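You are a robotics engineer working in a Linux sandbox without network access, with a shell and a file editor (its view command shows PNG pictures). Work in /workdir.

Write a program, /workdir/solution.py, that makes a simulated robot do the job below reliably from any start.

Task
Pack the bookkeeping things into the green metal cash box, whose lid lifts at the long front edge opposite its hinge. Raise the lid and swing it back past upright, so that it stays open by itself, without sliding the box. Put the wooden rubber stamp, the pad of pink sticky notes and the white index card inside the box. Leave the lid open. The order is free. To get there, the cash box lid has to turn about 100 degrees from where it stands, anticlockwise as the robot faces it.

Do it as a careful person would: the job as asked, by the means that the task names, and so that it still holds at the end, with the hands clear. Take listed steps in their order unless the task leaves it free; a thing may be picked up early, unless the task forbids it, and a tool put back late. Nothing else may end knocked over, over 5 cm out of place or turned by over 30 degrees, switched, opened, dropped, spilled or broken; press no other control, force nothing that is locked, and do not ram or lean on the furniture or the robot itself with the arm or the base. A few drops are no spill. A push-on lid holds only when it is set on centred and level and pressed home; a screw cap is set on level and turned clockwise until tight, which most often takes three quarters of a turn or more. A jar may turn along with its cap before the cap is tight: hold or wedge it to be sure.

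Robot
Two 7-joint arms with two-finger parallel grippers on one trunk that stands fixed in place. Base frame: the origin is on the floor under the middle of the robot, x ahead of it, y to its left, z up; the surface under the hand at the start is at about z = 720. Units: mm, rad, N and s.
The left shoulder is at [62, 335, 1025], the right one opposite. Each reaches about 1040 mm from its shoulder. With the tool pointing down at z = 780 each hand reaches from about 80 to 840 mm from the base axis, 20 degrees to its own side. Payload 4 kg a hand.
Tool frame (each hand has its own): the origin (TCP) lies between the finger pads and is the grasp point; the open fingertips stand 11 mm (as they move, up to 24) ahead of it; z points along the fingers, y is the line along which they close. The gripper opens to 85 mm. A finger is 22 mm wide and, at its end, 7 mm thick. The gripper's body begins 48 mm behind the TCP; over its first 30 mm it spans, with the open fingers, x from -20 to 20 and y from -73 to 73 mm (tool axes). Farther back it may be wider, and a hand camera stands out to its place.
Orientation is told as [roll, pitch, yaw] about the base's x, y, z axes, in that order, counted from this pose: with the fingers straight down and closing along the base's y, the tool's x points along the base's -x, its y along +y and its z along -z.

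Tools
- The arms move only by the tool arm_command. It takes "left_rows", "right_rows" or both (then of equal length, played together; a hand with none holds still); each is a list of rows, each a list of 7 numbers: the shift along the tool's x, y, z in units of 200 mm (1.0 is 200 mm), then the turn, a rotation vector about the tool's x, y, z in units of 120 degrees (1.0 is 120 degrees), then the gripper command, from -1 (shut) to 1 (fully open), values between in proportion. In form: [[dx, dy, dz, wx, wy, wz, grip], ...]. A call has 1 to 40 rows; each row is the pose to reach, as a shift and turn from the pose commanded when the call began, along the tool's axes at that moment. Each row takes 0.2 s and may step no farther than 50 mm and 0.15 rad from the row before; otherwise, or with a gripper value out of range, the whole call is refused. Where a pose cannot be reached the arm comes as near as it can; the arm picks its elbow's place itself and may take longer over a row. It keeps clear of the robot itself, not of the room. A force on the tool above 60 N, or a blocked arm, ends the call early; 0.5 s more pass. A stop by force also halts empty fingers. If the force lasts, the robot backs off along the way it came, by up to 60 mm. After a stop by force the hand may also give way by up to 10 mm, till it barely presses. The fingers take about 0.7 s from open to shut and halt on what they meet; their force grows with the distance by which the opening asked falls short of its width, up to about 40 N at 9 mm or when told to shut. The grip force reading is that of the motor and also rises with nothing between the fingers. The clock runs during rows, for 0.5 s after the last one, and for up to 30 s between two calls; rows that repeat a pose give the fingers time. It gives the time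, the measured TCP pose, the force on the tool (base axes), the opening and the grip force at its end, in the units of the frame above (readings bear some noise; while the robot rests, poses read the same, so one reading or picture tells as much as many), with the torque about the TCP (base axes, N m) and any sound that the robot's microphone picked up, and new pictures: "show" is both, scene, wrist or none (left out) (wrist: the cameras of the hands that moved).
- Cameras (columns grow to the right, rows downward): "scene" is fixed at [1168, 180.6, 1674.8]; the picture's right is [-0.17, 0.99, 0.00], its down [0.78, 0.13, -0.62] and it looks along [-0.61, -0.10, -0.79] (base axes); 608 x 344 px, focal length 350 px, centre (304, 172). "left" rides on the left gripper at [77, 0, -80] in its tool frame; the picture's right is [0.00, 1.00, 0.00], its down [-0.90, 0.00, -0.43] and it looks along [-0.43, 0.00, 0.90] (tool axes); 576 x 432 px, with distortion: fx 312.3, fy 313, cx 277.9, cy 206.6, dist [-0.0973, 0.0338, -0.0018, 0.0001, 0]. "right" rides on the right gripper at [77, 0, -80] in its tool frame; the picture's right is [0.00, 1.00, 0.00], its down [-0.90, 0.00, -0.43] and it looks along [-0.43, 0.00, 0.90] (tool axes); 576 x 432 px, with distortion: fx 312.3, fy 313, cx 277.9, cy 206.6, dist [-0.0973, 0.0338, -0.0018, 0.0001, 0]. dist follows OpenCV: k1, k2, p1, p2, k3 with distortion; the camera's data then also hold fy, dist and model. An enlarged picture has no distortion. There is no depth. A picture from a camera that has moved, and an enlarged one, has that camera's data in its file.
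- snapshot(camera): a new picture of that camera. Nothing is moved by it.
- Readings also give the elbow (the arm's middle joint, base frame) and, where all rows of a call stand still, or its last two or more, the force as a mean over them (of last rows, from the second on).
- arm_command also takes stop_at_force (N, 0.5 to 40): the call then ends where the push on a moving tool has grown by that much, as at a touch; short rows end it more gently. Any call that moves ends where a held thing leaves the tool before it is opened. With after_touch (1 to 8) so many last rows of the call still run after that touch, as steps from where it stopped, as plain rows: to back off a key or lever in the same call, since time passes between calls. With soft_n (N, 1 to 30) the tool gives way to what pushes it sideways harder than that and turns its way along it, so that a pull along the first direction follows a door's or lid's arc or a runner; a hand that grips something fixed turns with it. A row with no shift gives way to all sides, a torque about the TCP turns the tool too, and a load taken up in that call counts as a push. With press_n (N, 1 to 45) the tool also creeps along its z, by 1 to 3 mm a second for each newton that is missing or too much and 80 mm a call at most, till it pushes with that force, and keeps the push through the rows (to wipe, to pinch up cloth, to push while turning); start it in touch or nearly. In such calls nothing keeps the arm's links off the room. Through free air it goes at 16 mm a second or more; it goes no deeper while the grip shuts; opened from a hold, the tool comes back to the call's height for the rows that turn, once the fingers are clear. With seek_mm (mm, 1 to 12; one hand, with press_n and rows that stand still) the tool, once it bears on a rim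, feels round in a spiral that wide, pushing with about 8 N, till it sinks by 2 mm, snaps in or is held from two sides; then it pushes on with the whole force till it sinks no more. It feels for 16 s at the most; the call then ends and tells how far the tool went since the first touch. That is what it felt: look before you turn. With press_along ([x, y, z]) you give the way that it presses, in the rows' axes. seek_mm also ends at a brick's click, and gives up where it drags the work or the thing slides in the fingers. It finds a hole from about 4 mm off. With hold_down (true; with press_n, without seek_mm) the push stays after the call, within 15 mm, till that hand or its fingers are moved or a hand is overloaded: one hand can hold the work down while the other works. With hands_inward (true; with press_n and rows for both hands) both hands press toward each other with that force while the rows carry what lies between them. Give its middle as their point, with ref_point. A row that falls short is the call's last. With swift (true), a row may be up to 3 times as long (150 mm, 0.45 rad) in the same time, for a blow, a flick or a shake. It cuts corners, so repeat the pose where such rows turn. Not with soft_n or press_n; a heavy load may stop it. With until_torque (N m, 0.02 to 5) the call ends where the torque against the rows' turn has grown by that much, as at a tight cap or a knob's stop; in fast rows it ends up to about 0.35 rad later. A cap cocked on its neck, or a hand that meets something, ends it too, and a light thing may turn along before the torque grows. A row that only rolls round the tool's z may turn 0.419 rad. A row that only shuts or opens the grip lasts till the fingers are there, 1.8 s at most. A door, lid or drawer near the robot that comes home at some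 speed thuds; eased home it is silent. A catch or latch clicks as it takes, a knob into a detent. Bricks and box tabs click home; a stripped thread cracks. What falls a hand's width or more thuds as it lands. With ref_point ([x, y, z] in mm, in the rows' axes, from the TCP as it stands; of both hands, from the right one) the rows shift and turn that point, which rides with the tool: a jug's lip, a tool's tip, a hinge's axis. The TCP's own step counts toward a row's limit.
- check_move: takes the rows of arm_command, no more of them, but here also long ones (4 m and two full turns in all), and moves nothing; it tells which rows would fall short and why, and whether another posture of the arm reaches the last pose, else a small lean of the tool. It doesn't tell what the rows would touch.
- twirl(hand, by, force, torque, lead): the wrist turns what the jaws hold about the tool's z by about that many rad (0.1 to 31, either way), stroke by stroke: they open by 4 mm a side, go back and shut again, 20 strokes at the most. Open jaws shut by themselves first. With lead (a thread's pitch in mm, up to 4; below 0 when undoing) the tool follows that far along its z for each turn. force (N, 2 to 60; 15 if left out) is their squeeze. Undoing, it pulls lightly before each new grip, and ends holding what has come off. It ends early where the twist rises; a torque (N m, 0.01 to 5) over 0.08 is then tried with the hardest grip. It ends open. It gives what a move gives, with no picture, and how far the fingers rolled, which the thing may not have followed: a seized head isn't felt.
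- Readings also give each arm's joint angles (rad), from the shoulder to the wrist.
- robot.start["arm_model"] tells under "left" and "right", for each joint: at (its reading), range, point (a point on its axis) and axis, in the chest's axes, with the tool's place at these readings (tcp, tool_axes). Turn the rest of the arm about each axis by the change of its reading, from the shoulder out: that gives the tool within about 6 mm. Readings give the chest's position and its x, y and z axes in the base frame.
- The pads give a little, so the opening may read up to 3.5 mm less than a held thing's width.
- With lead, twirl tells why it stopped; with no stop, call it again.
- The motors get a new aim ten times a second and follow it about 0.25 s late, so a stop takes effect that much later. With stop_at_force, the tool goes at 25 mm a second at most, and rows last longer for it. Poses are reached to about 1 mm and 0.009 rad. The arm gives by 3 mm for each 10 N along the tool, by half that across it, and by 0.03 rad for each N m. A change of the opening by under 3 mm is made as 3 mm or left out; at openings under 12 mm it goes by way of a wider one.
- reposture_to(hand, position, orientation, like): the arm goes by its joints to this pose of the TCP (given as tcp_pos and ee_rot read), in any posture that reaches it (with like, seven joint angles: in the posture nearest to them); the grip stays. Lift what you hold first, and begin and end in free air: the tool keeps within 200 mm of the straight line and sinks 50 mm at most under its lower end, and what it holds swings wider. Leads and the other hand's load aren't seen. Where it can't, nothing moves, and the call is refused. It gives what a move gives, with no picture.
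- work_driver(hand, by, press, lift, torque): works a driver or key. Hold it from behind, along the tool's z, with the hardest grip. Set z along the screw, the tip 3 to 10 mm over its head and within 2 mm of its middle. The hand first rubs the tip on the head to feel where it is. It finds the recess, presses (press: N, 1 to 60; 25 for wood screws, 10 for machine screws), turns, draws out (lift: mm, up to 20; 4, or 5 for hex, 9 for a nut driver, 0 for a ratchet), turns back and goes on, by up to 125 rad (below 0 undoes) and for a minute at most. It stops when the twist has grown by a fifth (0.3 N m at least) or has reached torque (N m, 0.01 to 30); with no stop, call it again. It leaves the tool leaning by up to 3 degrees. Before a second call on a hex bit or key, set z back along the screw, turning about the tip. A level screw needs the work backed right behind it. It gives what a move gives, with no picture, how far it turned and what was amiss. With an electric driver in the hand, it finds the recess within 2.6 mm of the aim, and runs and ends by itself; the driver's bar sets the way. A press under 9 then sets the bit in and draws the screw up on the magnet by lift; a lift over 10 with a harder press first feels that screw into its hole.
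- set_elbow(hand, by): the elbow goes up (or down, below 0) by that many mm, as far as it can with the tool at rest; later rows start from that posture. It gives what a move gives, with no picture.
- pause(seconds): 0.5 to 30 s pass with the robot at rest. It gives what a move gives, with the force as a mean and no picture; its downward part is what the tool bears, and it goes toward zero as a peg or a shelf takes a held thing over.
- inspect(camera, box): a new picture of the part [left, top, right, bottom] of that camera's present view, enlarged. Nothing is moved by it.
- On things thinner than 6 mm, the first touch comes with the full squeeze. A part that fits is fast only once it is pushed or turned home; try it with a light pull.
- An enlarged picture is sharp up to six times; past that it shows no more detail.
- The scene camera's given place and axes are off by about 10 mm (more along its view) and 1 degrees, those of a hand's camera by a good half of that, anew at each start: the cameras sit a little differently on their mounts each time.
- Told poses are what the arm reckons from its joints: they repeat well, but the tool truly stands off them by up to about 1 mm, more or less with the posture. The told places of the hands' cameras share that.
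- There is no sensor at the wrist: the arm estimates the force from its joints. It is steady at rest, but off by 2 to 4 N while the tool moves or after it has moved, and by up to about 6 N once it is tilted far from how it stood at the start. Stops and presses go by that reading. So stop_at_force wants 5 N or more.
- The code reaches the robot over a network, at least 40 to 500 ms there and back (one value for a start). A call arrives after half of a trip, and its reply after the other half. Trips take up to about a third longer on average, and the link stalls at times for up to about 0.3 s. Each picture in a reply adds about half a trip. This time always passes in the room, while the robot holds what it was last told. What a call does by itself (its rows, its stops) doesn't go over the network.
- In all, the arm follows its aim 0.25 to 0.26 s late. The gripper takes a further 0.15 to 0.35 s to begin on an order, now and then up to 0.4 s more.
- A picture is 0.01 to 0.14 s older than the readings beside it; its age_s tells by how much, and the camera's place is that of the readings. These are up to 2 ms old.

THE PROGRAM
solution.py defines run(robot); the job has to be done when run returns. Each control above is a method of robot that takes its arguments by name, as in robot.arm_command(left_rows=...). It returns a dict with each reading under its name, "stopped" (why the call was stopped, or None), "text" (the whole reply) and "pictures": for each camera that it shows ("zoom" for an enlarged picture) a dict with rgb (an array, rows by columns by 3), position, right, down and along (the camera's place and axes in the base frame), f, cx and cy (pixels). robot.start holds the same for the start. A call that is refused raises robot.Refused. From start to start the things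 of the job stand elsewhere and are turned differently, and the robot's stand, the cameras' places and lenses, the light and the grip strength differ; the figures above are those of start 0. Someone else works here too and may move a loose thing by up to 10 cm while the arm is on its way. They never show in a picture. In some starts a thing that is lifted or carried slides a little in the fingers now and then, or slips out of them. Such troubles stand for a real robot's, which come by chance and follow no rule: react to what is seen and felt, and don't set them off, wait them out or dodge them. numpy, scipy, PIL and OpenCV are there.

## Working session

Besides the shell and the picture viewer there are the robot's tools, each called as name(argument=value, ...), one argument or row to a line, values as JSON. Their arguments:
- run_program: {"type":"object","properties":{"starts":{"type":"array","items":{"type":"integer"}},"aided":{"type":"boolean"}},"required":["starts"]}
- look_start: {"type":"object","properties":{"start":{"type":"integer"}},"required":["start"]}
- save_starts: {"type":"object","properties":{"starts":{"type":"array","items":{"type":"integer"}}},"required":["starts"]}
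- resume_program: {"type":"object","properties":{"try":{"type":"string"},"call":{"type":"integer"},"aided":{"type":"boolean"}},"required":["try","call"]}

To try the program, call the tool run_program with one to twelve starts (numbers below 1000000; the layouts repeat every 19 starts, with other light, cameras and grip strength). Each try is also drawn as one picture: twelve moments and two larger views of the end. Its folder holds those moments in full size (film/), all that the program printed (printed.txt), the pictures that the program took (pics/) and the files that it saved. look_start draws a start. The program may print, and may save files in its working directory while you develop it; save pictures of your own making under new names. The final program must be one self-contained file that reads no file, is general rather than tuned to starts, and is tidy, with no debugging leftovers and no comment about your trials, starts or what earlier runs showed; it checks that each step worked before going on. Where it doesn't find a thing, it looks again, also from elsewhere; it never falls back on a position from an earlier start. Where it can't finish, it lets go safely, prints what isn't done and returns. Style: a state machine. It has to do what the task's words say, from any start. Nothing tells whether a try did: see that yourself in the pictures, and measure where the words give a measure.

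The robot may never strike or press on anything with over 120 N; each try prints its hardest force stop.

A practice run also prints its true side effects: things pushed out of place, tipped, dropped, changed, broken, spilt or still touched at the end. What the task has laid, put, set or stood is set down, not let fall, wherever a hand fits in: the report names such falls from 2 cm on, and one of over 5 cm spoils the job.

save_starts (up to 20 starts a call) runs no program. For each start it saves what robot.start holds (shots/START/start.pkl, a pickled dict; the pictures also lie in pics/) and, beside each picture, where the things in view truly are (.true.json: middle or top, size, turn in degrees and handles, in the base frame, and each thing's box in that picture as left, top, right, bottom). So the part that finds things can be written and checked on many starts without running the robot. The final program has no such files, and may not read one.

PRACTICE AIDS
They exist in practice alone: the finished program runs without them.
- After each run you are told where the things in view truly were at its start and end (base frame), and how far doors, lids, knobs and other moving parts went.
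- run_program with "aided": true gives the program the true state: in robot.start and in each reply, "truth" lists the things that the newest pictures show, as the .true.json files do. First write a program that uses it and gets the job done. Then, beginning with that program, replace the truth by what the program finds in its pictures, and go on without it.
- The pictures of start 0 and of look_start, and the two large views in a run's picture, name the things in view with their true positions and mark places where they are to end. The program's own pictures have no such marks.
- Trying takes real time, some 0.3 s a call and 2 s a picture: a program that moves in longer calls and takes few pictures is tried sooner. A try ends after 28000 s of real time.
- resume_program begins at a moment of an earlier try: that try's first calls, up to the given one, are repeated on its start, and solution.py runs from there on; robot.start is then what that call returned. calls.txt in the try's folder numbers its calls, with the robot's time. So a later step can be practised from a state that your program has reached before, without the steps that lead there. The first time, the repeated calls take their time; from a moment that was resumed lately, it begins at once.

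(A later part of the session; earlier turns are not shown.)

View /workdir/view/a.png

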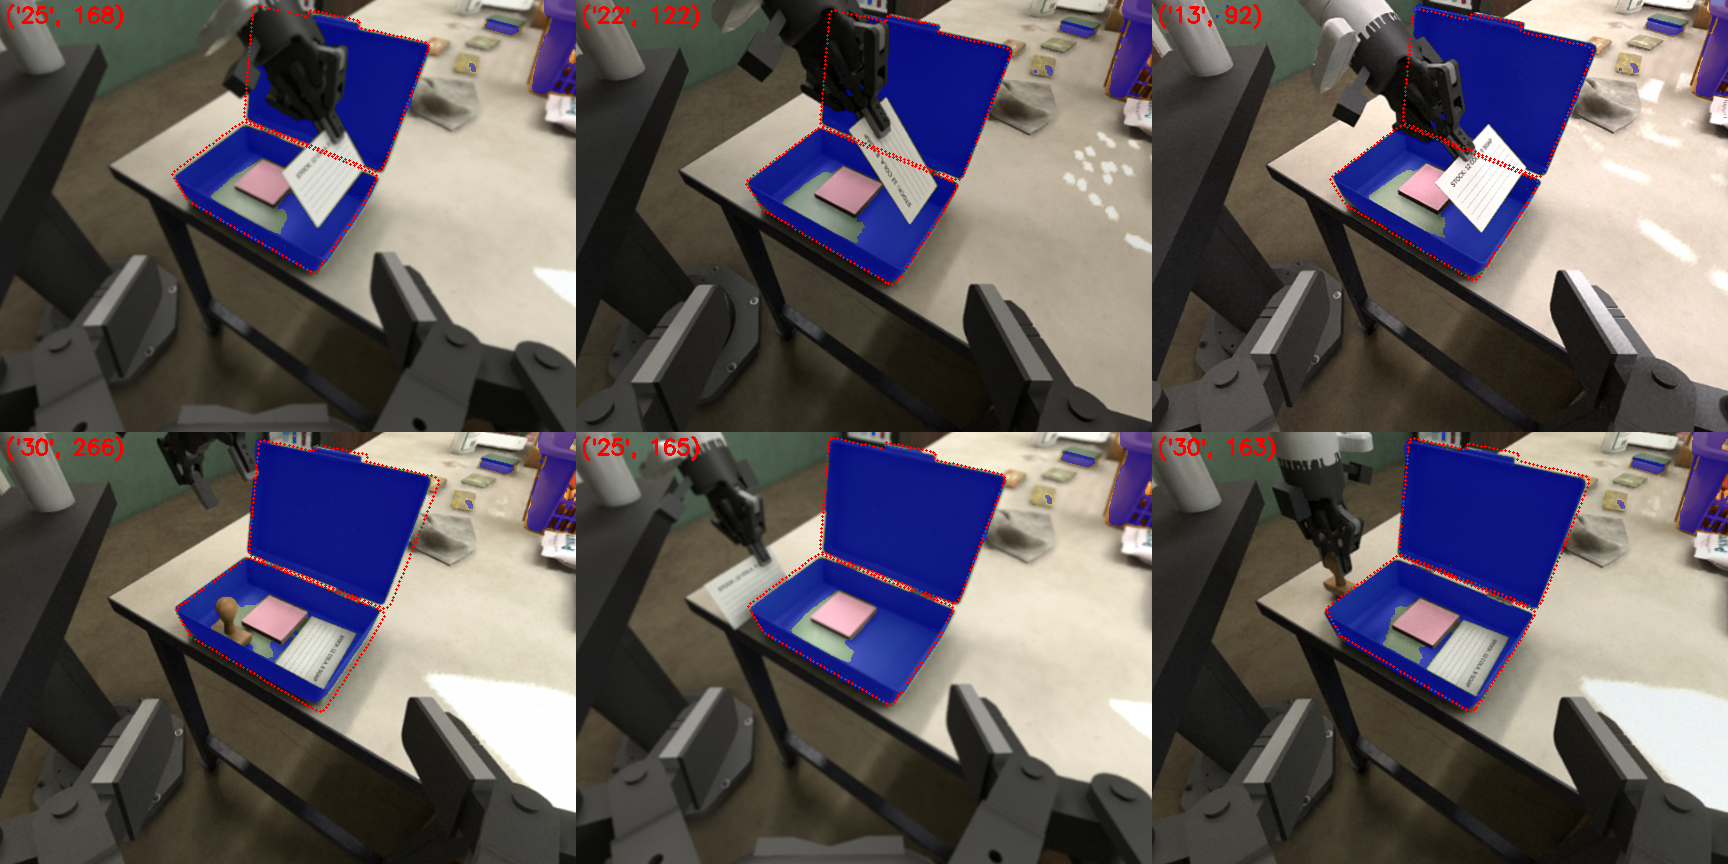

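```bash
cd /workdir && wc -l src/*.py && cat build.sh && cat src/p1_base.py && cat src/p2_vision.py
```

```text
   75 src/dev.py
  184 src/p1_base.py
  423 src/p2_vision.py
  222 src/p3_arm.py
  229 src/p4_plans.py
  485 src/p5_job.py
 1618 total
#!/bin/sh
cd /workdir
python3 - "$@" <<'PY'
import sys
parts=[open(f'src/{n}.py').read().strip('\n') for n in('p1_base','p2_vision','p3_arm','p4_plans','p5_job')]
s='\n\n\n'.join(parts)+'\n'
open('final.py','w').write(s)
if 'dev' in sys.argv: s+=open('src/dev.py').read()
open('solution.py','w').write(s)
PY
python3 -m py_compile solution.py && wc -l solution.py
"""Opens the green cash box and packs the index card, the sticky notes and the stamp into it.

The right hand lifts the lid by its tab and then watches the box; the left hand packs.
Lengths are in mm, angles in rad, places in the base frame unless said otherwise.
"""
import itertools
from collections import Counter
from dataclasses import dataclass, field, replace
from functools import cached_property

import cv2
import numpy as np
from numpy import radians
from scipy.ndimage import map_coordinates
from scipy.spatial.transform import Rotation

TABLE = 720.0
UP = np.array([0.0, 0.0, 1.0])
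FINGERS_DOWN = np.diag([-1.0, 1.0, -1.0])
OPEN = 85.0
CARD, PAD, STAMP = "index card", "sticky notes", "rubber stamp"


# ---------------------------------------------------------------- geometry

def unit(vector):
    return np.asarray(vector, float) / np.linalg.norm(vector)


def level(vector):
    return np.asarray(vector, float) * (1, 1, 0)


def at_height(point, z):
    return np.array([point[0], point[1], z], float)


def heading(angle):
    return np.array([np.cos(angle), np.sin(angle), 0.0])


def bearing(vector):
    return np.arctan2(vector[1], vector[0])


def yaw_of(pose):
    return bearing(pose.axes[:, 0])


def wrapped(angle, period=2 * np.pi):
    return (angle + period / 2) % period - period / 2


def turned(rotation_vector):
    return Rotation.from_rotvec(rotation_vector).as_matrix()


def turn_of(matrix):
    return Rotation.from_matrix(matrix).as_rotvec()


def yawed(angle):
    c, s = np.cos(angle), np.sin(angle)
    return np.array([[c, -s, 0], [s, c, 0], [0, 0, 1.0]])


class Pose:
    """A place and a set of axes (the columns of a rotation matrix)."""

    def __init__(self, place, axes):
        self.place = np.asarray(place, float)
        self.axes = axes

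    def __mul__(self, other):
        return Pose(self.out(other.place), self.axes @ other.axes)

    def inverse(self):
        return Pose(-self.place @ self.axes, self.axes.T)

    def out(self, points):
        return np.asarray(points, float) @ self.axes.T + self.place

    def into(self, points):
        return (points - self.place) @ self.axes

    def shifted(self, shift):
        return Pose(self.place + shift, self.axes)

    def backed(self, distance):
        return self.shifted(-self.axes[:, 2] * distance)


def angle_between(first, second):
    return np.linalg.norm(turn_of(first.axes.T @ second.axes))


def attitude(twist, lean=0.0, toward=0.0):
    """Tool axes: camera side at the bearing twist, then fingers tipped by lean to a bearing."""
    return turned(np.cross(heading(toward), UP) * lean) @ yawed(twist + np.pi) @ FINGERS_DOWN


def swing_and_twist(axes, lowest_twist):
    normal = np.cross(-UP, axes[:, 2])
    size = np.linalg.norm(normal)
    swing = normal / max(size, 1e-9) * np.arctan2(size, -axes[2, 2])
    twist = bearing(turned(-swing) @ axes[:, 0])
    return swing, (twist - lowest_twist) % (2 * np.pi) + lowest_twist


def corners(xs, ys, zs):
    return np.array(list(itertools.product(xs, ys, zs)), float)


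def ring(half_x, half_y, radius, z, steps=4):
    """Points round a level rectangle with rounded corners."""
    points = []
    for quarter, (sx, sy) in enumerate([(1, 1), (-1, 1), (-1, -1), (1, -1)]):
        middle = np.array([sx * (half_x - radius), sy * (half_y - radius), z])
        points += [middle + radius * heading((quarter + k / steps) * np.pi / 2) for k in range(steps + 1)]
    return np.array(points)


def discs(profile):
    return np.array([radius * heading(k * np.pi / 10) + z * UP for radius, z in profile for k in range(20)])


# ---------------------------------------------------------------- shapes

# Each shape is a list of convex parts; its origin is the middle of its underside.
CARD_HALF = np.array([63.5, 38.0])
PAD_HALF, PAD_HEIGHT = 38.0, 10.0
KNOB_RADIUS, KNOB_HEIGHT = 15.5, 62.0
SHAPES = {
    CARD: [corners((-CARD_HALF[0], CARD_HALF[0]), (-CARD_HALF[1], CARD_HALF[1]), (1.5,))],
    PAD: [corners((-PAD_HALF, PAD_HALF), (-PAD_HALF, PAD_HALF), (0, PAD_HEIGHT))],
    STAMP: [np.vstack([ring(30, 13.5, 2, 4, 1), ring(30, 13.5, 2, 18, 1)]),
            discs([(7, 18), (7, 38)]),
            discs([(7, 36)] + [(KNOB_RADIUS * np.cos(a), KNOB_HEIGHT + KNOB_RADIUS * np.sin(a))
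                               for a in radians(np.arange(-30, 90, 18))])],
}
# The stamp stands, lies on a long side of its block, or lies on an end of it.
RESTS = {
    CARD: [Pose((0, 0, 0), np.eye(3))],
    PAD: [Pose((0, 0, 0), np.eye(3))],
    STAMP: [Pose((0, 0, 0), np.eye(3)),
            Pose((0, 39, 14.5), turned([radians(89), 0, 0])),
            Pose((-39, 0, 33.5), turned([0, radians(108), 0]))],
}

# The box: x runs from its front to its hinge, y along the hinge to the left.
BOX_HALF = np.array([84.0, 125.0])
BOX_FLOOR, BOX_RIM, BOX_WALL = 4.0, 53.0, 3.0
HINGE = np.array([85.6, 0.0, 54.0])
LID_OPEN = radians(105)
BODY_SHAPE = [np.vstack([ring(76.5, 117.5, 8, 0), ring(83.5, 124, 8, BOX_RIM)])]
LID_SHAPE = [np.vstack([ring(83.5, 124, 7, 54), ring(81, 122, 6, 76), ring(70, 112, 10, 83)]),
             corners((-90.5, -80), (-34, 34), (56, 64))]


def lid_pose(box, angle):
    axes = turned([0, angle, 0])
    return box * Pose(HINGE - axes @ HINGE, axes)


def box_shape(box, lid_angle):
    lid = lid_pose(box, lid_angle)
    return [box.out(part) for part in BODY_SHAPE] + [lid.out(part) for part in LID_SHAPE]


def fingertip(opening):
    """How far the fingertips stand ahead of the TCP; they ride on links 57 mm long."""
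    return np.sqrt(57 ** 2 - (opening / 2 - 5) ** 2) - 31


def finger_shape(opening):
    tip, half = fingertip(opening), opening / 2
    parts = []
    for side in (-1, 1):
        parts.append(corners((-12, 12), (side * (half - 1), side * (half + 14)), (tip + 1, tip - 40)))
        parts.append(np.vstack([corners((-20, 20), (side * (half - 2), side * (half + 33)), (tip - 38,)),
                                corners((-20, 20), (0, side * 75), (-68,))]))
    return parts


# ---------------------------------------------------------------- seeing

CAMERA_MOUNT = Pose((76.8, 0, -79.6), np.array([[0, -0.9035, -0.4286], [1, 0, 0], [0, -0.4286, 0.9035]]))
MOUNT_SPREAD = np.array([4, 4, 7, 0.009, 0.009, 0.009])
EDGE_STEP = {"green": 0.06, PAD: 0.017, STAMP: 0.1, CARD: 0.025, "dark": 0.2}
GLARE = 247
STAMP_LABEL = 14.0
LEAST_AND_MOST_AREA = {PAD: (2200, 10000), STAMP: (800, 5000), CARD: (3500, 14000)}


def nudge(error):
    return Pose(error[:3], turned(error[3:]))


class View:
    """A picture, freed of distortion, with its camera's pose and the part that the fingers hide."""

    def __init__(self, picture, mount_error=np.zeros(6), opening=None):
        self.focal = np.array([picture["f"], picture.get("fy", picture["f"])], float)
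        self.centre = np.array([picture["cx"], picture["cy"]], float)
        self.rgb = np.ascontiguousarray(picture["rgb"])
        if picture.get("dist") is not None:
            matrix = np.vstack([np.c_[np.diag(self.focal), self.centre], UP])
            self.rgb = cv2.undistort(self.rgb, matrix, np.array(picture["dist"], float))
        told = Pose(picture["position"], np.array([picture["right"], picture["down"], picture["along"]], float).T)
        self.camera = told * nudge(mount_error)
        self.tool = told * CAMERA_MOUNT.inverse()
        self.clear = np.zeros(self.rgb.shape[:2], bool)
        self.clear[3:-3, 3:-3] = True
        if opening is not None:
            self.hide([self.tool.out(part) for part in finger_shape(opening)], 4)

    def pixels(self, points):
        seen = self.camera.into(points)
        return seen[..., :2] / np.maximum(seen[..., 2:], 5) * self.focal + self.centre

    def on_level(self, pixels, z):
        flat = (np.asarray(pixels, float) - self.centre) / self.focal
        rays = np.concatenate([flat, np.ones_like(flat[..., :1])], -1) @ self.camera.axes.T
        return self.camera.place + rays * (z - self.camera.place[2]) / np.minimum(rays[..., 2:], -1e-3)

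    def scale(self, point):
        """Pixels per mm at a point."""
        return self.focal[0] / max(self.camera.into(point)[2], 5)

    def silhouette(self, parts):
        mask = np.zeros(self.clear.shape, np.uint8)
        for part in parts:
            hull = cv2.convexHull(np.clip(self.pixels(part), -4000, 4000).astype(np.float32))
            cv2.fillConvexPoly(mask, np.round(hull * 8).astype(np.int32), 1, shift=3)
        return mask > 0

    def hide(self, parts, margin=2):
        hidden = cv2.dilate(self.silhouette(parts).astype(np.uint8), np.ones((2 * margin + 1,) * 2))
        self.clear &= hidden == 0

    def sample(self, image, pixels, outside=None):
        mode = "nearest" if outside is None else "constant"
        return map_coordinates(image.astype(np.float32), [pixels[..., 1], pixels[..., 0]],
                               order=1, mode=mode, cval=outside or 0)

    def shows(self, pixels):
        return self.sample(self.clear, pixels, outside=0) > 0.99

    @cached_property
    def cues(self):
        """Images that are high on each thing. They are ratios of colours, so shade leaves them alone."""
        smooth = cv2.GaussianBlur(self.rgb.astype(np.float32), (0, 0), 0.8)
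        red, green, blue = np.log(smooth + 12).transpose(2, 0, 1)
        greenness = green - (red + blue) / 2
        return {"green": greenness, "dark": -smooth.max(2) / 100, PAD: np.minimum(red - green, -2 * greenness) / 2,
                STAMP: red - blue, CARD: blue}

    @cached_property
    def masks(self):
        """Pixels of each thing's colour, judged against the tint of the bright table."""
        cues = self.cues
        brightness = -cues["dark"]
        brightest, clipped = np.percentile(brightness, 97), brightness > 2.52
        pale = (brightness > 0.6 * brightest) & ~clipped & (np.abs(cues["green"]) < 0.07) & (cues[STAMP] < 0.45)
        tint = {name: np.median(cue[pale]) if pale.sum() > 2000 else 0.0 for name, cue in cues.items()}
        pink = cues[PAD] > np.maximum(tint[PAD] + np.where(clipped, 0.012, 0.045), 0.004)
        white = (cues[STAMP] < tint[STAMP] + 0.15) & (cues["green"] < tint["green"] + 0.1) \
            & (cues[PAD] < max(tint[PAD], 0) + 0.04)
        masks = {"green": cues["green"] > tint["green"] + 0.16,
                 PAD: pink & (cues[STAMP] < tint[STAMP] + 0.3) & (brightness > 0.7),
                 STAMP: (cues[STAMP] > tint[STAMP] + 0.27) & (cues["green"] < 0.12) & (brightness > 0.4),
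                 CARD: white & (brightness > 0.5 * brightest) | (self.rgb.min(2) > 235)}
        return {name: cv2.morphologyEx(mask.astype(np.uint8), cv2.MORPH_OPEN, np.ones((3, 3))) > 0
                for name, mask in masks.items()}

    def blobs(self, name, z, least, most):
        """Patches of a thing's colour whose area, at height z, lies between two sizes: (mask, middle)."""
        gap = max(3, int(STAMP_LABEL * self.scale(self.on_level(self.centre, z))) | 1) if name == STAMP else 3
        closed = cv2.morphologyEx((self.masks[name] & self.clear).astype(np.uint8), cv2.MORPH_CLOSE,
                                  cv2.getStructuringElement(cv2.MORPH_ELLIPSE, (gap, gap)))
        count, labels, stats, middles = cv2.connectedComponentsWithStats(closed)
        for label in sorted(range(1, count), key=lambda k: -stats[k, cv2.CC_STAT_AREA]):
            middle = self.on_level(middles[label], z)
            if least < stats[label, cv2.CC_STAT_AREA] / self.scale(middle) ** 2 < most and in_workspace(middle):
                yield labels == label, middle


def in_workspace(point):
    return 230 < point[0] < 1000 and -520 < point[1] < 620


def find_edges(view, cue, pixels, normals, reach):
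    """Along each outward normal, the offset and the height of the cue's steepest drop."""
    offsets = np.arange(-reach - 1, reach + 1.01, 0.5)
    profile = view.sample(view.cues[cue], pixels[:, None] + normals[:, None] * offsets[:, None])
    drop, offsets = profile[:, :-4] - profile[:, 4:], offsets[2:-2]
    best = np.clip((drop * (1 - 0.5 * np.abs(offsets) / reach)).argmax(1), 1, len(offsets) - 2)
    before, peak, after = (drop[np.arange(len(best)), best + k] for k in (-1, 0, 1))
    between = np.clip((after - before) / np.maximum(2 * (2 * peak - before - after), 1e-6), -1, 1)
    return offsets[best] + between / 2, peak


def outline(view, parts):
    """Samples of a shape's outline, as weights on its corner points, and their outward normals."""
    pixels = [view.pixels(part).astype(np.float32) for part in parts]
    hulls = [cv2.convexHull(points, returnPoints=False)[:, 0] for points in pixels]
    firsts = np.cumsum([0] + [len(part) for part in parts])
    weights, normals = [], []
    for index, (points, hull) in enumerate(zip(pixels, hulls)):
        sides = points[np.roll(hull, -1)] - points[hull]
        lengths = np.linalg.norm(sides, axis=1) + 1e-6
        ends = np.cumsum(lengths)
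        count = int(np.clip(ends[-1] / 4, 12, 140))
        for distance in (np.arange(count) + 0.5) * ends[-1] / count:
            side = np.searchsorted(ends, distance)
            rest = (ends[side] - distance) / lengths[side]
            spot = tuple(map(float, points[hull[side]] + sides[side] * (1 - rest)))
            if any(cv2.pointPolygonTest(pixels[k][hulls[k]], spot, True) > -0.5
                   for k in range(len(parts)) if k != index):
                continue
            row = np.zeros(firsts[-1])
            row[firsts[index] + hull[side]] += rest
            row[firsts[index] + hull[(side + 1) % len(hull)]] += 1 - rest
            weights.append(row)
            normals.append((sides[side, 1] / lengths[side], -sides[side, 0] / lengths[side]))
    return np.array(weights).reshape(-1, firsts[-1]), np.array(normals).reshape(-1, 2)


def descend(project, values, guess, spread, normals, offsets, tolerance):
    """One robust least-squares step that moves projected points by offsets along their normals."""
    here = project(values)
    slopes = np.array([((project(values + step) - here) * normals).sum(1) / 0.02
                       for step in np.diag(spread * 0.02)]).T
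    drift, step = (values - guess) / spread, np.zeros(len(values))
    for _ in range(4):
        weights = 0.3 / (1 + ((offsets - slopes @ step) / tolerance) ** 2)
        step = np.linalg.solve(slopes.T * weights @ slopes + np.eye(len(values)), slopes.T @ (weights * offsets) - drift)
    return values + step * spread


def fit_shape(view, cue, shape, guess, spread, reach=12):
    """Fits shape(values) to the edges in a view.

    Gives the values, the share of the visible outline that lies on an edge, and the share that is visible.
    Where glare drowns an edge, the outline counts as not visible.
    """
    values = guess = np.array(guess, float)
    support = visible = 0.0
    for width in (reach, reach, reach * 0.7, reach / 2, reach / 3, 3, 3):
        width = max(3, round(width))
        weights, normals = outline(view, shape(values))
        pixels = weights @ view.pixels(np.vstack(shape(values)))
        shown = view.shows(pixels)
        offsets, heights = find_edges(view, cue, pixels, normals, width)
        good = shown & (heights > EDGE_STEP[cue]) & view.shows(pixels + normals * offsets[:, None])
        if good.sum() < 8:
            return values, 0.0, 0.0
        shown &= good | (view.sample(view.rgb.min(2), pixels + 3 * normals) < GLARE)
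        support, visible = (good & (np.abs(offsets) < 2)).sum() / shown.sum(), shown.mean()
        values = descend(lambda v: weights[good] @ view.pixels(np.vstack(shape(v))), values, guess,
                         np.array(spread, float), normals[good], offsets[good], width / 3)
    return values, support, visible


def fit_mount(picture, opening):
    """The error of a hand camera's pose on its mount, from where it sees its own fingers; or None."""
    view = View(picture)
    half, tip = opening / 2, fingertip(opening)
    lines = [((-6, half, tip + 0.2), (6, half, tip + 0.2), (0, 0, 1)),
             ((-10.8, half, tip - 32), (-10.8, half, tip - 6), (-1, 0, 0)),
             ((9, half + 1.5, tip - 0.5), (9, half + 6, tip - 0.5), (0, 0, 1)),
             ((6.5, half + 13.5, tip - 32), (6.5, half + 13.5, tip - 15), (0, 1, 0))]
    points, ahead, outside = [], [], []
    for (start, end, out), side in itertools.product(lines, (-1, 1)):
        run = np.linspace(start, end, 10) * (1, side, 1)
        points.append(run)
        ahead.append(run + unit(run[-1] - run[0]))
        outside.append(run + np.multiply(out, (1, side, 1)))
    points, ahead, outside = (view.tool.out(np.vstack(group)) for group in (points, ahead, outside))
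    told = view.camera

    def project(error, what=points):
        seen = (told * nudge(error)).into(what)
        return seen[:, :2] / seen[:, 2:] * view.focal + view.centre

    error = np.zeros(6)
    normals = (project(error, ahead) - project(error))[:, ::-1] * (1, -1)
    normals *= np.sign((normals * (project(error, outside) - project(error))).sum(1, keepdims=True))
    normals /= np.linalg.norm(normals, axis=1, keepdims=True)
    sideways = np.arange(-16, 16.1, 1.3)
    shifts = corners(sideways, sideways, np.arange(-24, 24.1, 3))
    seen = told.into(points) - shifts[:, None]
    pixels = seen[..., :2] / seen[..., 2:] * view.focal + view.centre
    dark = view.cues["dark"]
    contrast = view.sample(dark, pixels - 4 * normals) - view.sample(dark, pixels + 4 * normals)
    error[:3] = shifts[np.clip(contrast, -0.7, 0.7).sum(1).argmax()]
    for width in (6, 5, 4, 3, 3):
        offsets, heights = find_edges(view, "dark", project(error), normals, width)
        good = heights > EDGE_STEP["dark"]
        error = descend(lambda e: project(e)[good], error, np.zeros(6), MOUNT_SPREAD,
                        normals[good], offsets[good], width / 4)
    on_edge = (good & (np.abs(offsets) < 1.5)).reshape(len(lines), 2, -1).mean(2)
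    return error if on_edge.mean(0).min() > 0.6 else None


def flat_pose(values, z):
    return Pose((values[0], values[1], z), yawed(values[2]))


def overlap(view, mask, parts):
    drawn = view.silhouette(parts) & view.clear
    return (drawn & mask).sum() / max((drawn | mask).sum(), 1)


def fit_blob(view, cue, blob, middle, shapes, yaws):
    """Lays each shape over a patch at each yaw, and fits the likeliest.

    Gives (quality, index of the shape, values) for the best.
    """
    best = (0.0, 0, None)
    reach = np.clip(np.sqrt(blob.sum()) / 6, 4, 25)
    for index, shape in enumerate(shapes):
        trials = []
        for yaw in yaws:
            values = np.array([middle[0], middle[1], yaw])
            rows, columns = np.nonzero((view.silhouette(shape(values)) & view.clear)[::2, ::2])
            if len(rows):
                values[:2] += (middle - view.on_level((2 * columns.mean(), 2 * rows.mean()), middle[2]))[:2]
                trials.append(values)
        for values in sorted(trials, key=lambda trial: -overlap(view, blob, shape(trial)))[:3]:
            values, support, visible = fit_shape(view, cue, shape, values, (30, 30, 0.5), reach)
            quality = min(support, overlap(view, blob, shape(values)), visible + 0.25)
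            best = max(best, (quality, index, values), key=lambda result: result[0])
    return best


def track_box(view, box, lid_angle):
    """Fits a box that is about where it was: (quality, pose, lid angle)."""
    def shape(values):
        return box_shape(flat_pose(values, TABLE), values[3])

    values, support, _ = fit_shape(view, "green", shape, (*box.place[:2], yaw_of(box), lid_angle),
                                   (10, 10, 0.1, 0.2 if lid_angle else 1e-4))
    quality = support * overlap(view, view.masks["green"], shape(values))
    return quality, flat_pose(values, TABLE), min(values[3], LID_OPEN)


def see_box(view):
    """The box's pose and its lid's angle; or None. Its front has the tab, or else faces the robot."""
    def shape_with(lid_angle):
        return lambda values: box_shape(flat_pose(values, TABLE), lid_angle)

    def sign_of_front(values):
        *others, tab = shapes[0](values)
        shown = (view.silhouette([tab]) & ~view.silhouette(others) & blob).sum()
        return shown / view.scale(middle) ** 2 + 150 * np.cos(values[2])

    lid_angles = (0.0, LID_OPEN)
    shapes = [shape_with(angle) for angle in lid_angles]
    for blob, middle in view.blobs("green", TABLE + 70, 12000, 150000):
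        quality, index, values = fit_blob(view, "green", blob, middle, shapes, radians(np.arange(0, 360, 15)))
        if quality > 0.4:
            if index == 0:
                values = max(values, values + (0, 0, np.pi), key=sign_of_front)
            return track_box(view, flat_pose(values, TABLE), lid_angles[index])[1:]
    return None


def see_solid(view, name, z):
    """Poses of patches that fit the pad or the stamp resting at height z: [(quality, pose)]."""
    def shape_in(rest):
        return lambda values: [(flat_pose(values, z) * rest).out(part) for part in SHAPES[name]]

    shapes = [shape_in(rest) for rest in RESTS[name]]
    height, span = (8, 90) if name == PAD else (30, 360)
    found = []
    for blob, middle in itertools.islice(view.blobs(name, z + height, *LEAST_AND_MOST_AREA[name]), 5):
        quality, index, values = fit_blob(view, name, blob, middle, shapes, radians(np.arange(0, span, 20)))
        if quality > 0.6:
            found.append((quality, flat_pose(values, z) * RESTS[name][index]))
    return sorted(found, key=lambda result: -result[0])


class Map:
    """A view redrawn as seen from straight above, over a square of a level plane."""

    def __init__(self, view, middle, half, step):
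        ticks = np.arange(-half, half + 1, step)
        self.view = view
        self.points = middle + np.stack([*np.meshgrid(ticks, ticks), np.zeros((len(ticks),) * 2)], -1)
        self.pixels = view.pixels(self.points)
        self.shown = cv2.erode(view.shows(self.pixels).astype(np.uint8), np.ones((3, 3))) > 0

    def draw(self, image):
        return self.view.sample(image, self.pixels)

    def slopes(self, cue):
        image = self.draw(self.view.cues[cue])
        return [cv2.Sobel(image, cv2.CV_32F, *axis) / 4 * self.shown for axis in ((1, 0), (0, 1))]


def see_card(view, near, half, z):
    """Poses of card-sized bright rectangles in a square round a point: [(quality, pose)]."""
    step = max(2.5, 1.2 / view.scale(at_height(near, z)))
    plan = Map(view, at_height(near, z + 1.5), half + 75, step)
    slope_x, slope_y = plan.slopes(CARD)
    size = 2 * int(78 / step) + 1
    score, yaw_at = np.zeros(plan.shown.shape, np.float32), np.zeros(plan.shown.shape)
    for yaw in radians(np.arange(0, 180, 3)):
        axes = yawed(yaw)[:2, :2]
        total = 0
        for axis in (0, 1):
            across, along = (slope_x * axes[0, k] + slope_y * axes[1, k] for k in (axis, 1 - axis))
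            for sign in (-1, 1):
                edge = np.clip((-sign * across - np.abs(along)) / 0.05, 0, 1).astype(np.float32)
                ends = [sign * CARD_HALF[axis] * axes[:, axis] + end * CARD_HALF[1 - axis] * axes[:, 1 - axis]
                        for end in (-1, 1)]
                line = np.zeros((size, size), np.float32)
                cv2.line(line, *(tuple(np.round(end / step + size // 2).astype(int).tolist()) for end in ends), 1)
                total = total + cv2.filter2D(edge, -1, line / line.sum(), borderType=cv2.BORDER_CONSTANT)
        yaw_at[total > score] = yaw
        score = np.maximum(score, total)
    found = []
    for _ in range(3):
        cell = np.unravel_index(score.argmax(), score.shape)
        spot = plan.points[cell]
        if score[cell] < 1:
            break
        score[np.linalg.norm(plan.points - spot, axis=-1) < 30] = 0
        values, support, visible = fit_shape(view, CARD, lambda v: [flat_pose(v, z).out(SHAPES[CARD][0])],
                                             (*spot[:2], yaw_at[cell]), (10, 10, 0.1), 5)
        pose = flat_pose(values, z)
        face = view.silhouette([pose.out(SHAPES[CARD][0] * (0.92, 0.88, 1))]) & view.clear
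        white = (face & view.masks[CARD]).sum() / max(face.sum(), 1)
        quality = min(support, visible + 0.1, white)
        if quality > 0.6 and in_workspace(pose.place):
            found.append((quality, pose))
    return sorted(found, key=lambda result: -result[0])


def track_held_card(view, card):
    """The pose of a card that may have slid or turned in its own plane; or None."""
    def shape(values):
        return [(card * flat_pose(values, 0)).out(SHAPES[CARD][0])]

    values, support, visible = fit_shape(view, CARD, shape, (0, 0, 0), (15, 15, 0.3), 20)
    return card * flat_pose(values, 0) if min(support, visible) > 0.6 else None


def see_thing(view, name, near, half, z=TABLE):
    """Where a thing that rests at height z may be within about half of a point, the likeliest first."""
    found = see_card(view, near, half, z) if name == CARD else see_solid(view, name, z)
    doubt = [np.linalg.norm(level(pose.place - near)) / half / 5 - quality for quality, pose in found]
    return [found[k][1] for k in np.argsort(doubt)]


def see_colour_in_box(view, name, box):
    """A rough pose for a thing that leans or is partly covered, if its colour shows within the rim."""
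    within = view.silhouette([box.out(ring(*BOX_HALF - 3, 8, BOX_RIM))])
    least, most = LEAST_AND_MOST_AREA[name]
    for blob, middle in view.blobs(name, TABLE + 15, least / 2, most):
        if (blob & within).sum() > 0.97 * blob.sum():
            return Pose(at_height(middle, TABLE), box.axes)
    return None


def is_bare(view, spot, half):
    """Whether a square of the view shows nothing but table."""
    plan = Map(view, at_height(spot, TABLE), half, 3)
    plain = plan.shown & (plan.draw(view.masks[CARD]) > 0.5) & (np.hypot(*plan.slopes(CARD)) < 0.15)
    return plain.mean() > 0.99


def see_table_edge(view, near):
    """The table's edge on the left arm's side as a pose on it with x pointing outward; or None."""
    plan = Map(view, at_height(near, TABLE), 330, 2.5)
    slope_x, slope_y = plan.slopes("dark")
    strength = np.hypot(slope_x, slope_y)
    strong = (strength > 0.35) & (plan.draw(view.cues["green"]) < 0.15)
    points, directions = plan.points[strong], np.arctan2(slope_y, slope_x)[strong]
    most, guess = 0, None
    for outward in radians(np.arange(70, 180, 1.0)):
        offsets = points[np.cos(directions - outward) > 0.95] @ heading(outward)
        counts, bins = np.histogram(offsets - near @ heading(outward), np.arange(-100, 400, 2.0))
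        counts = counts[1:] + counts[:-1]
        if counts.max() > most:
            most, guess = counts.max(), (outward, bins[counts.argmax() + 1])
    if most < 70:
        return None
    edge = Pose(at_height(near, TABLE) + heading(guess[0]) * guess[1], yawed(guess[0]))
    for reach in (6, 3):
        line = edge.out(np.outer(np.arange(-250, 251, 4), (0, 1, 0)))
        pixels = view.pixels(line)
        normals = view.pixels(line - edge.axes[:, 0]) - pixels
        normals /= np.linalg.norm(normals, axis=1, keepdims=True)
        offsets, heights = find_edges(view, "dark", pixels, normals, reach)
        good = view.shows(pixels) & (heights > EDGE_STEP["dark"])
        if good.sum() < 30:
            return None
        spots = view.on_level((pixels + normals * offsets[:, None])[good], TABLE)
        dx, dy, x, y = cv2.fitLine(spots[:, :2].astype(np.float32), cv2.DIST_WELSCH, 1.0, 0.01, 0.001)[:, 0]
        outward = np.array([dy, -dx, 0.0]) * np.sign(np.dot((dy, -dx, 0), edge.axes[:, 0]))
        edge = Pose((x, y, TABLE), yawed(bearing(outward)))
        edge = edge.shifted(edge.axes[:, 1] * edge.into(near)[1])
    return edge
```

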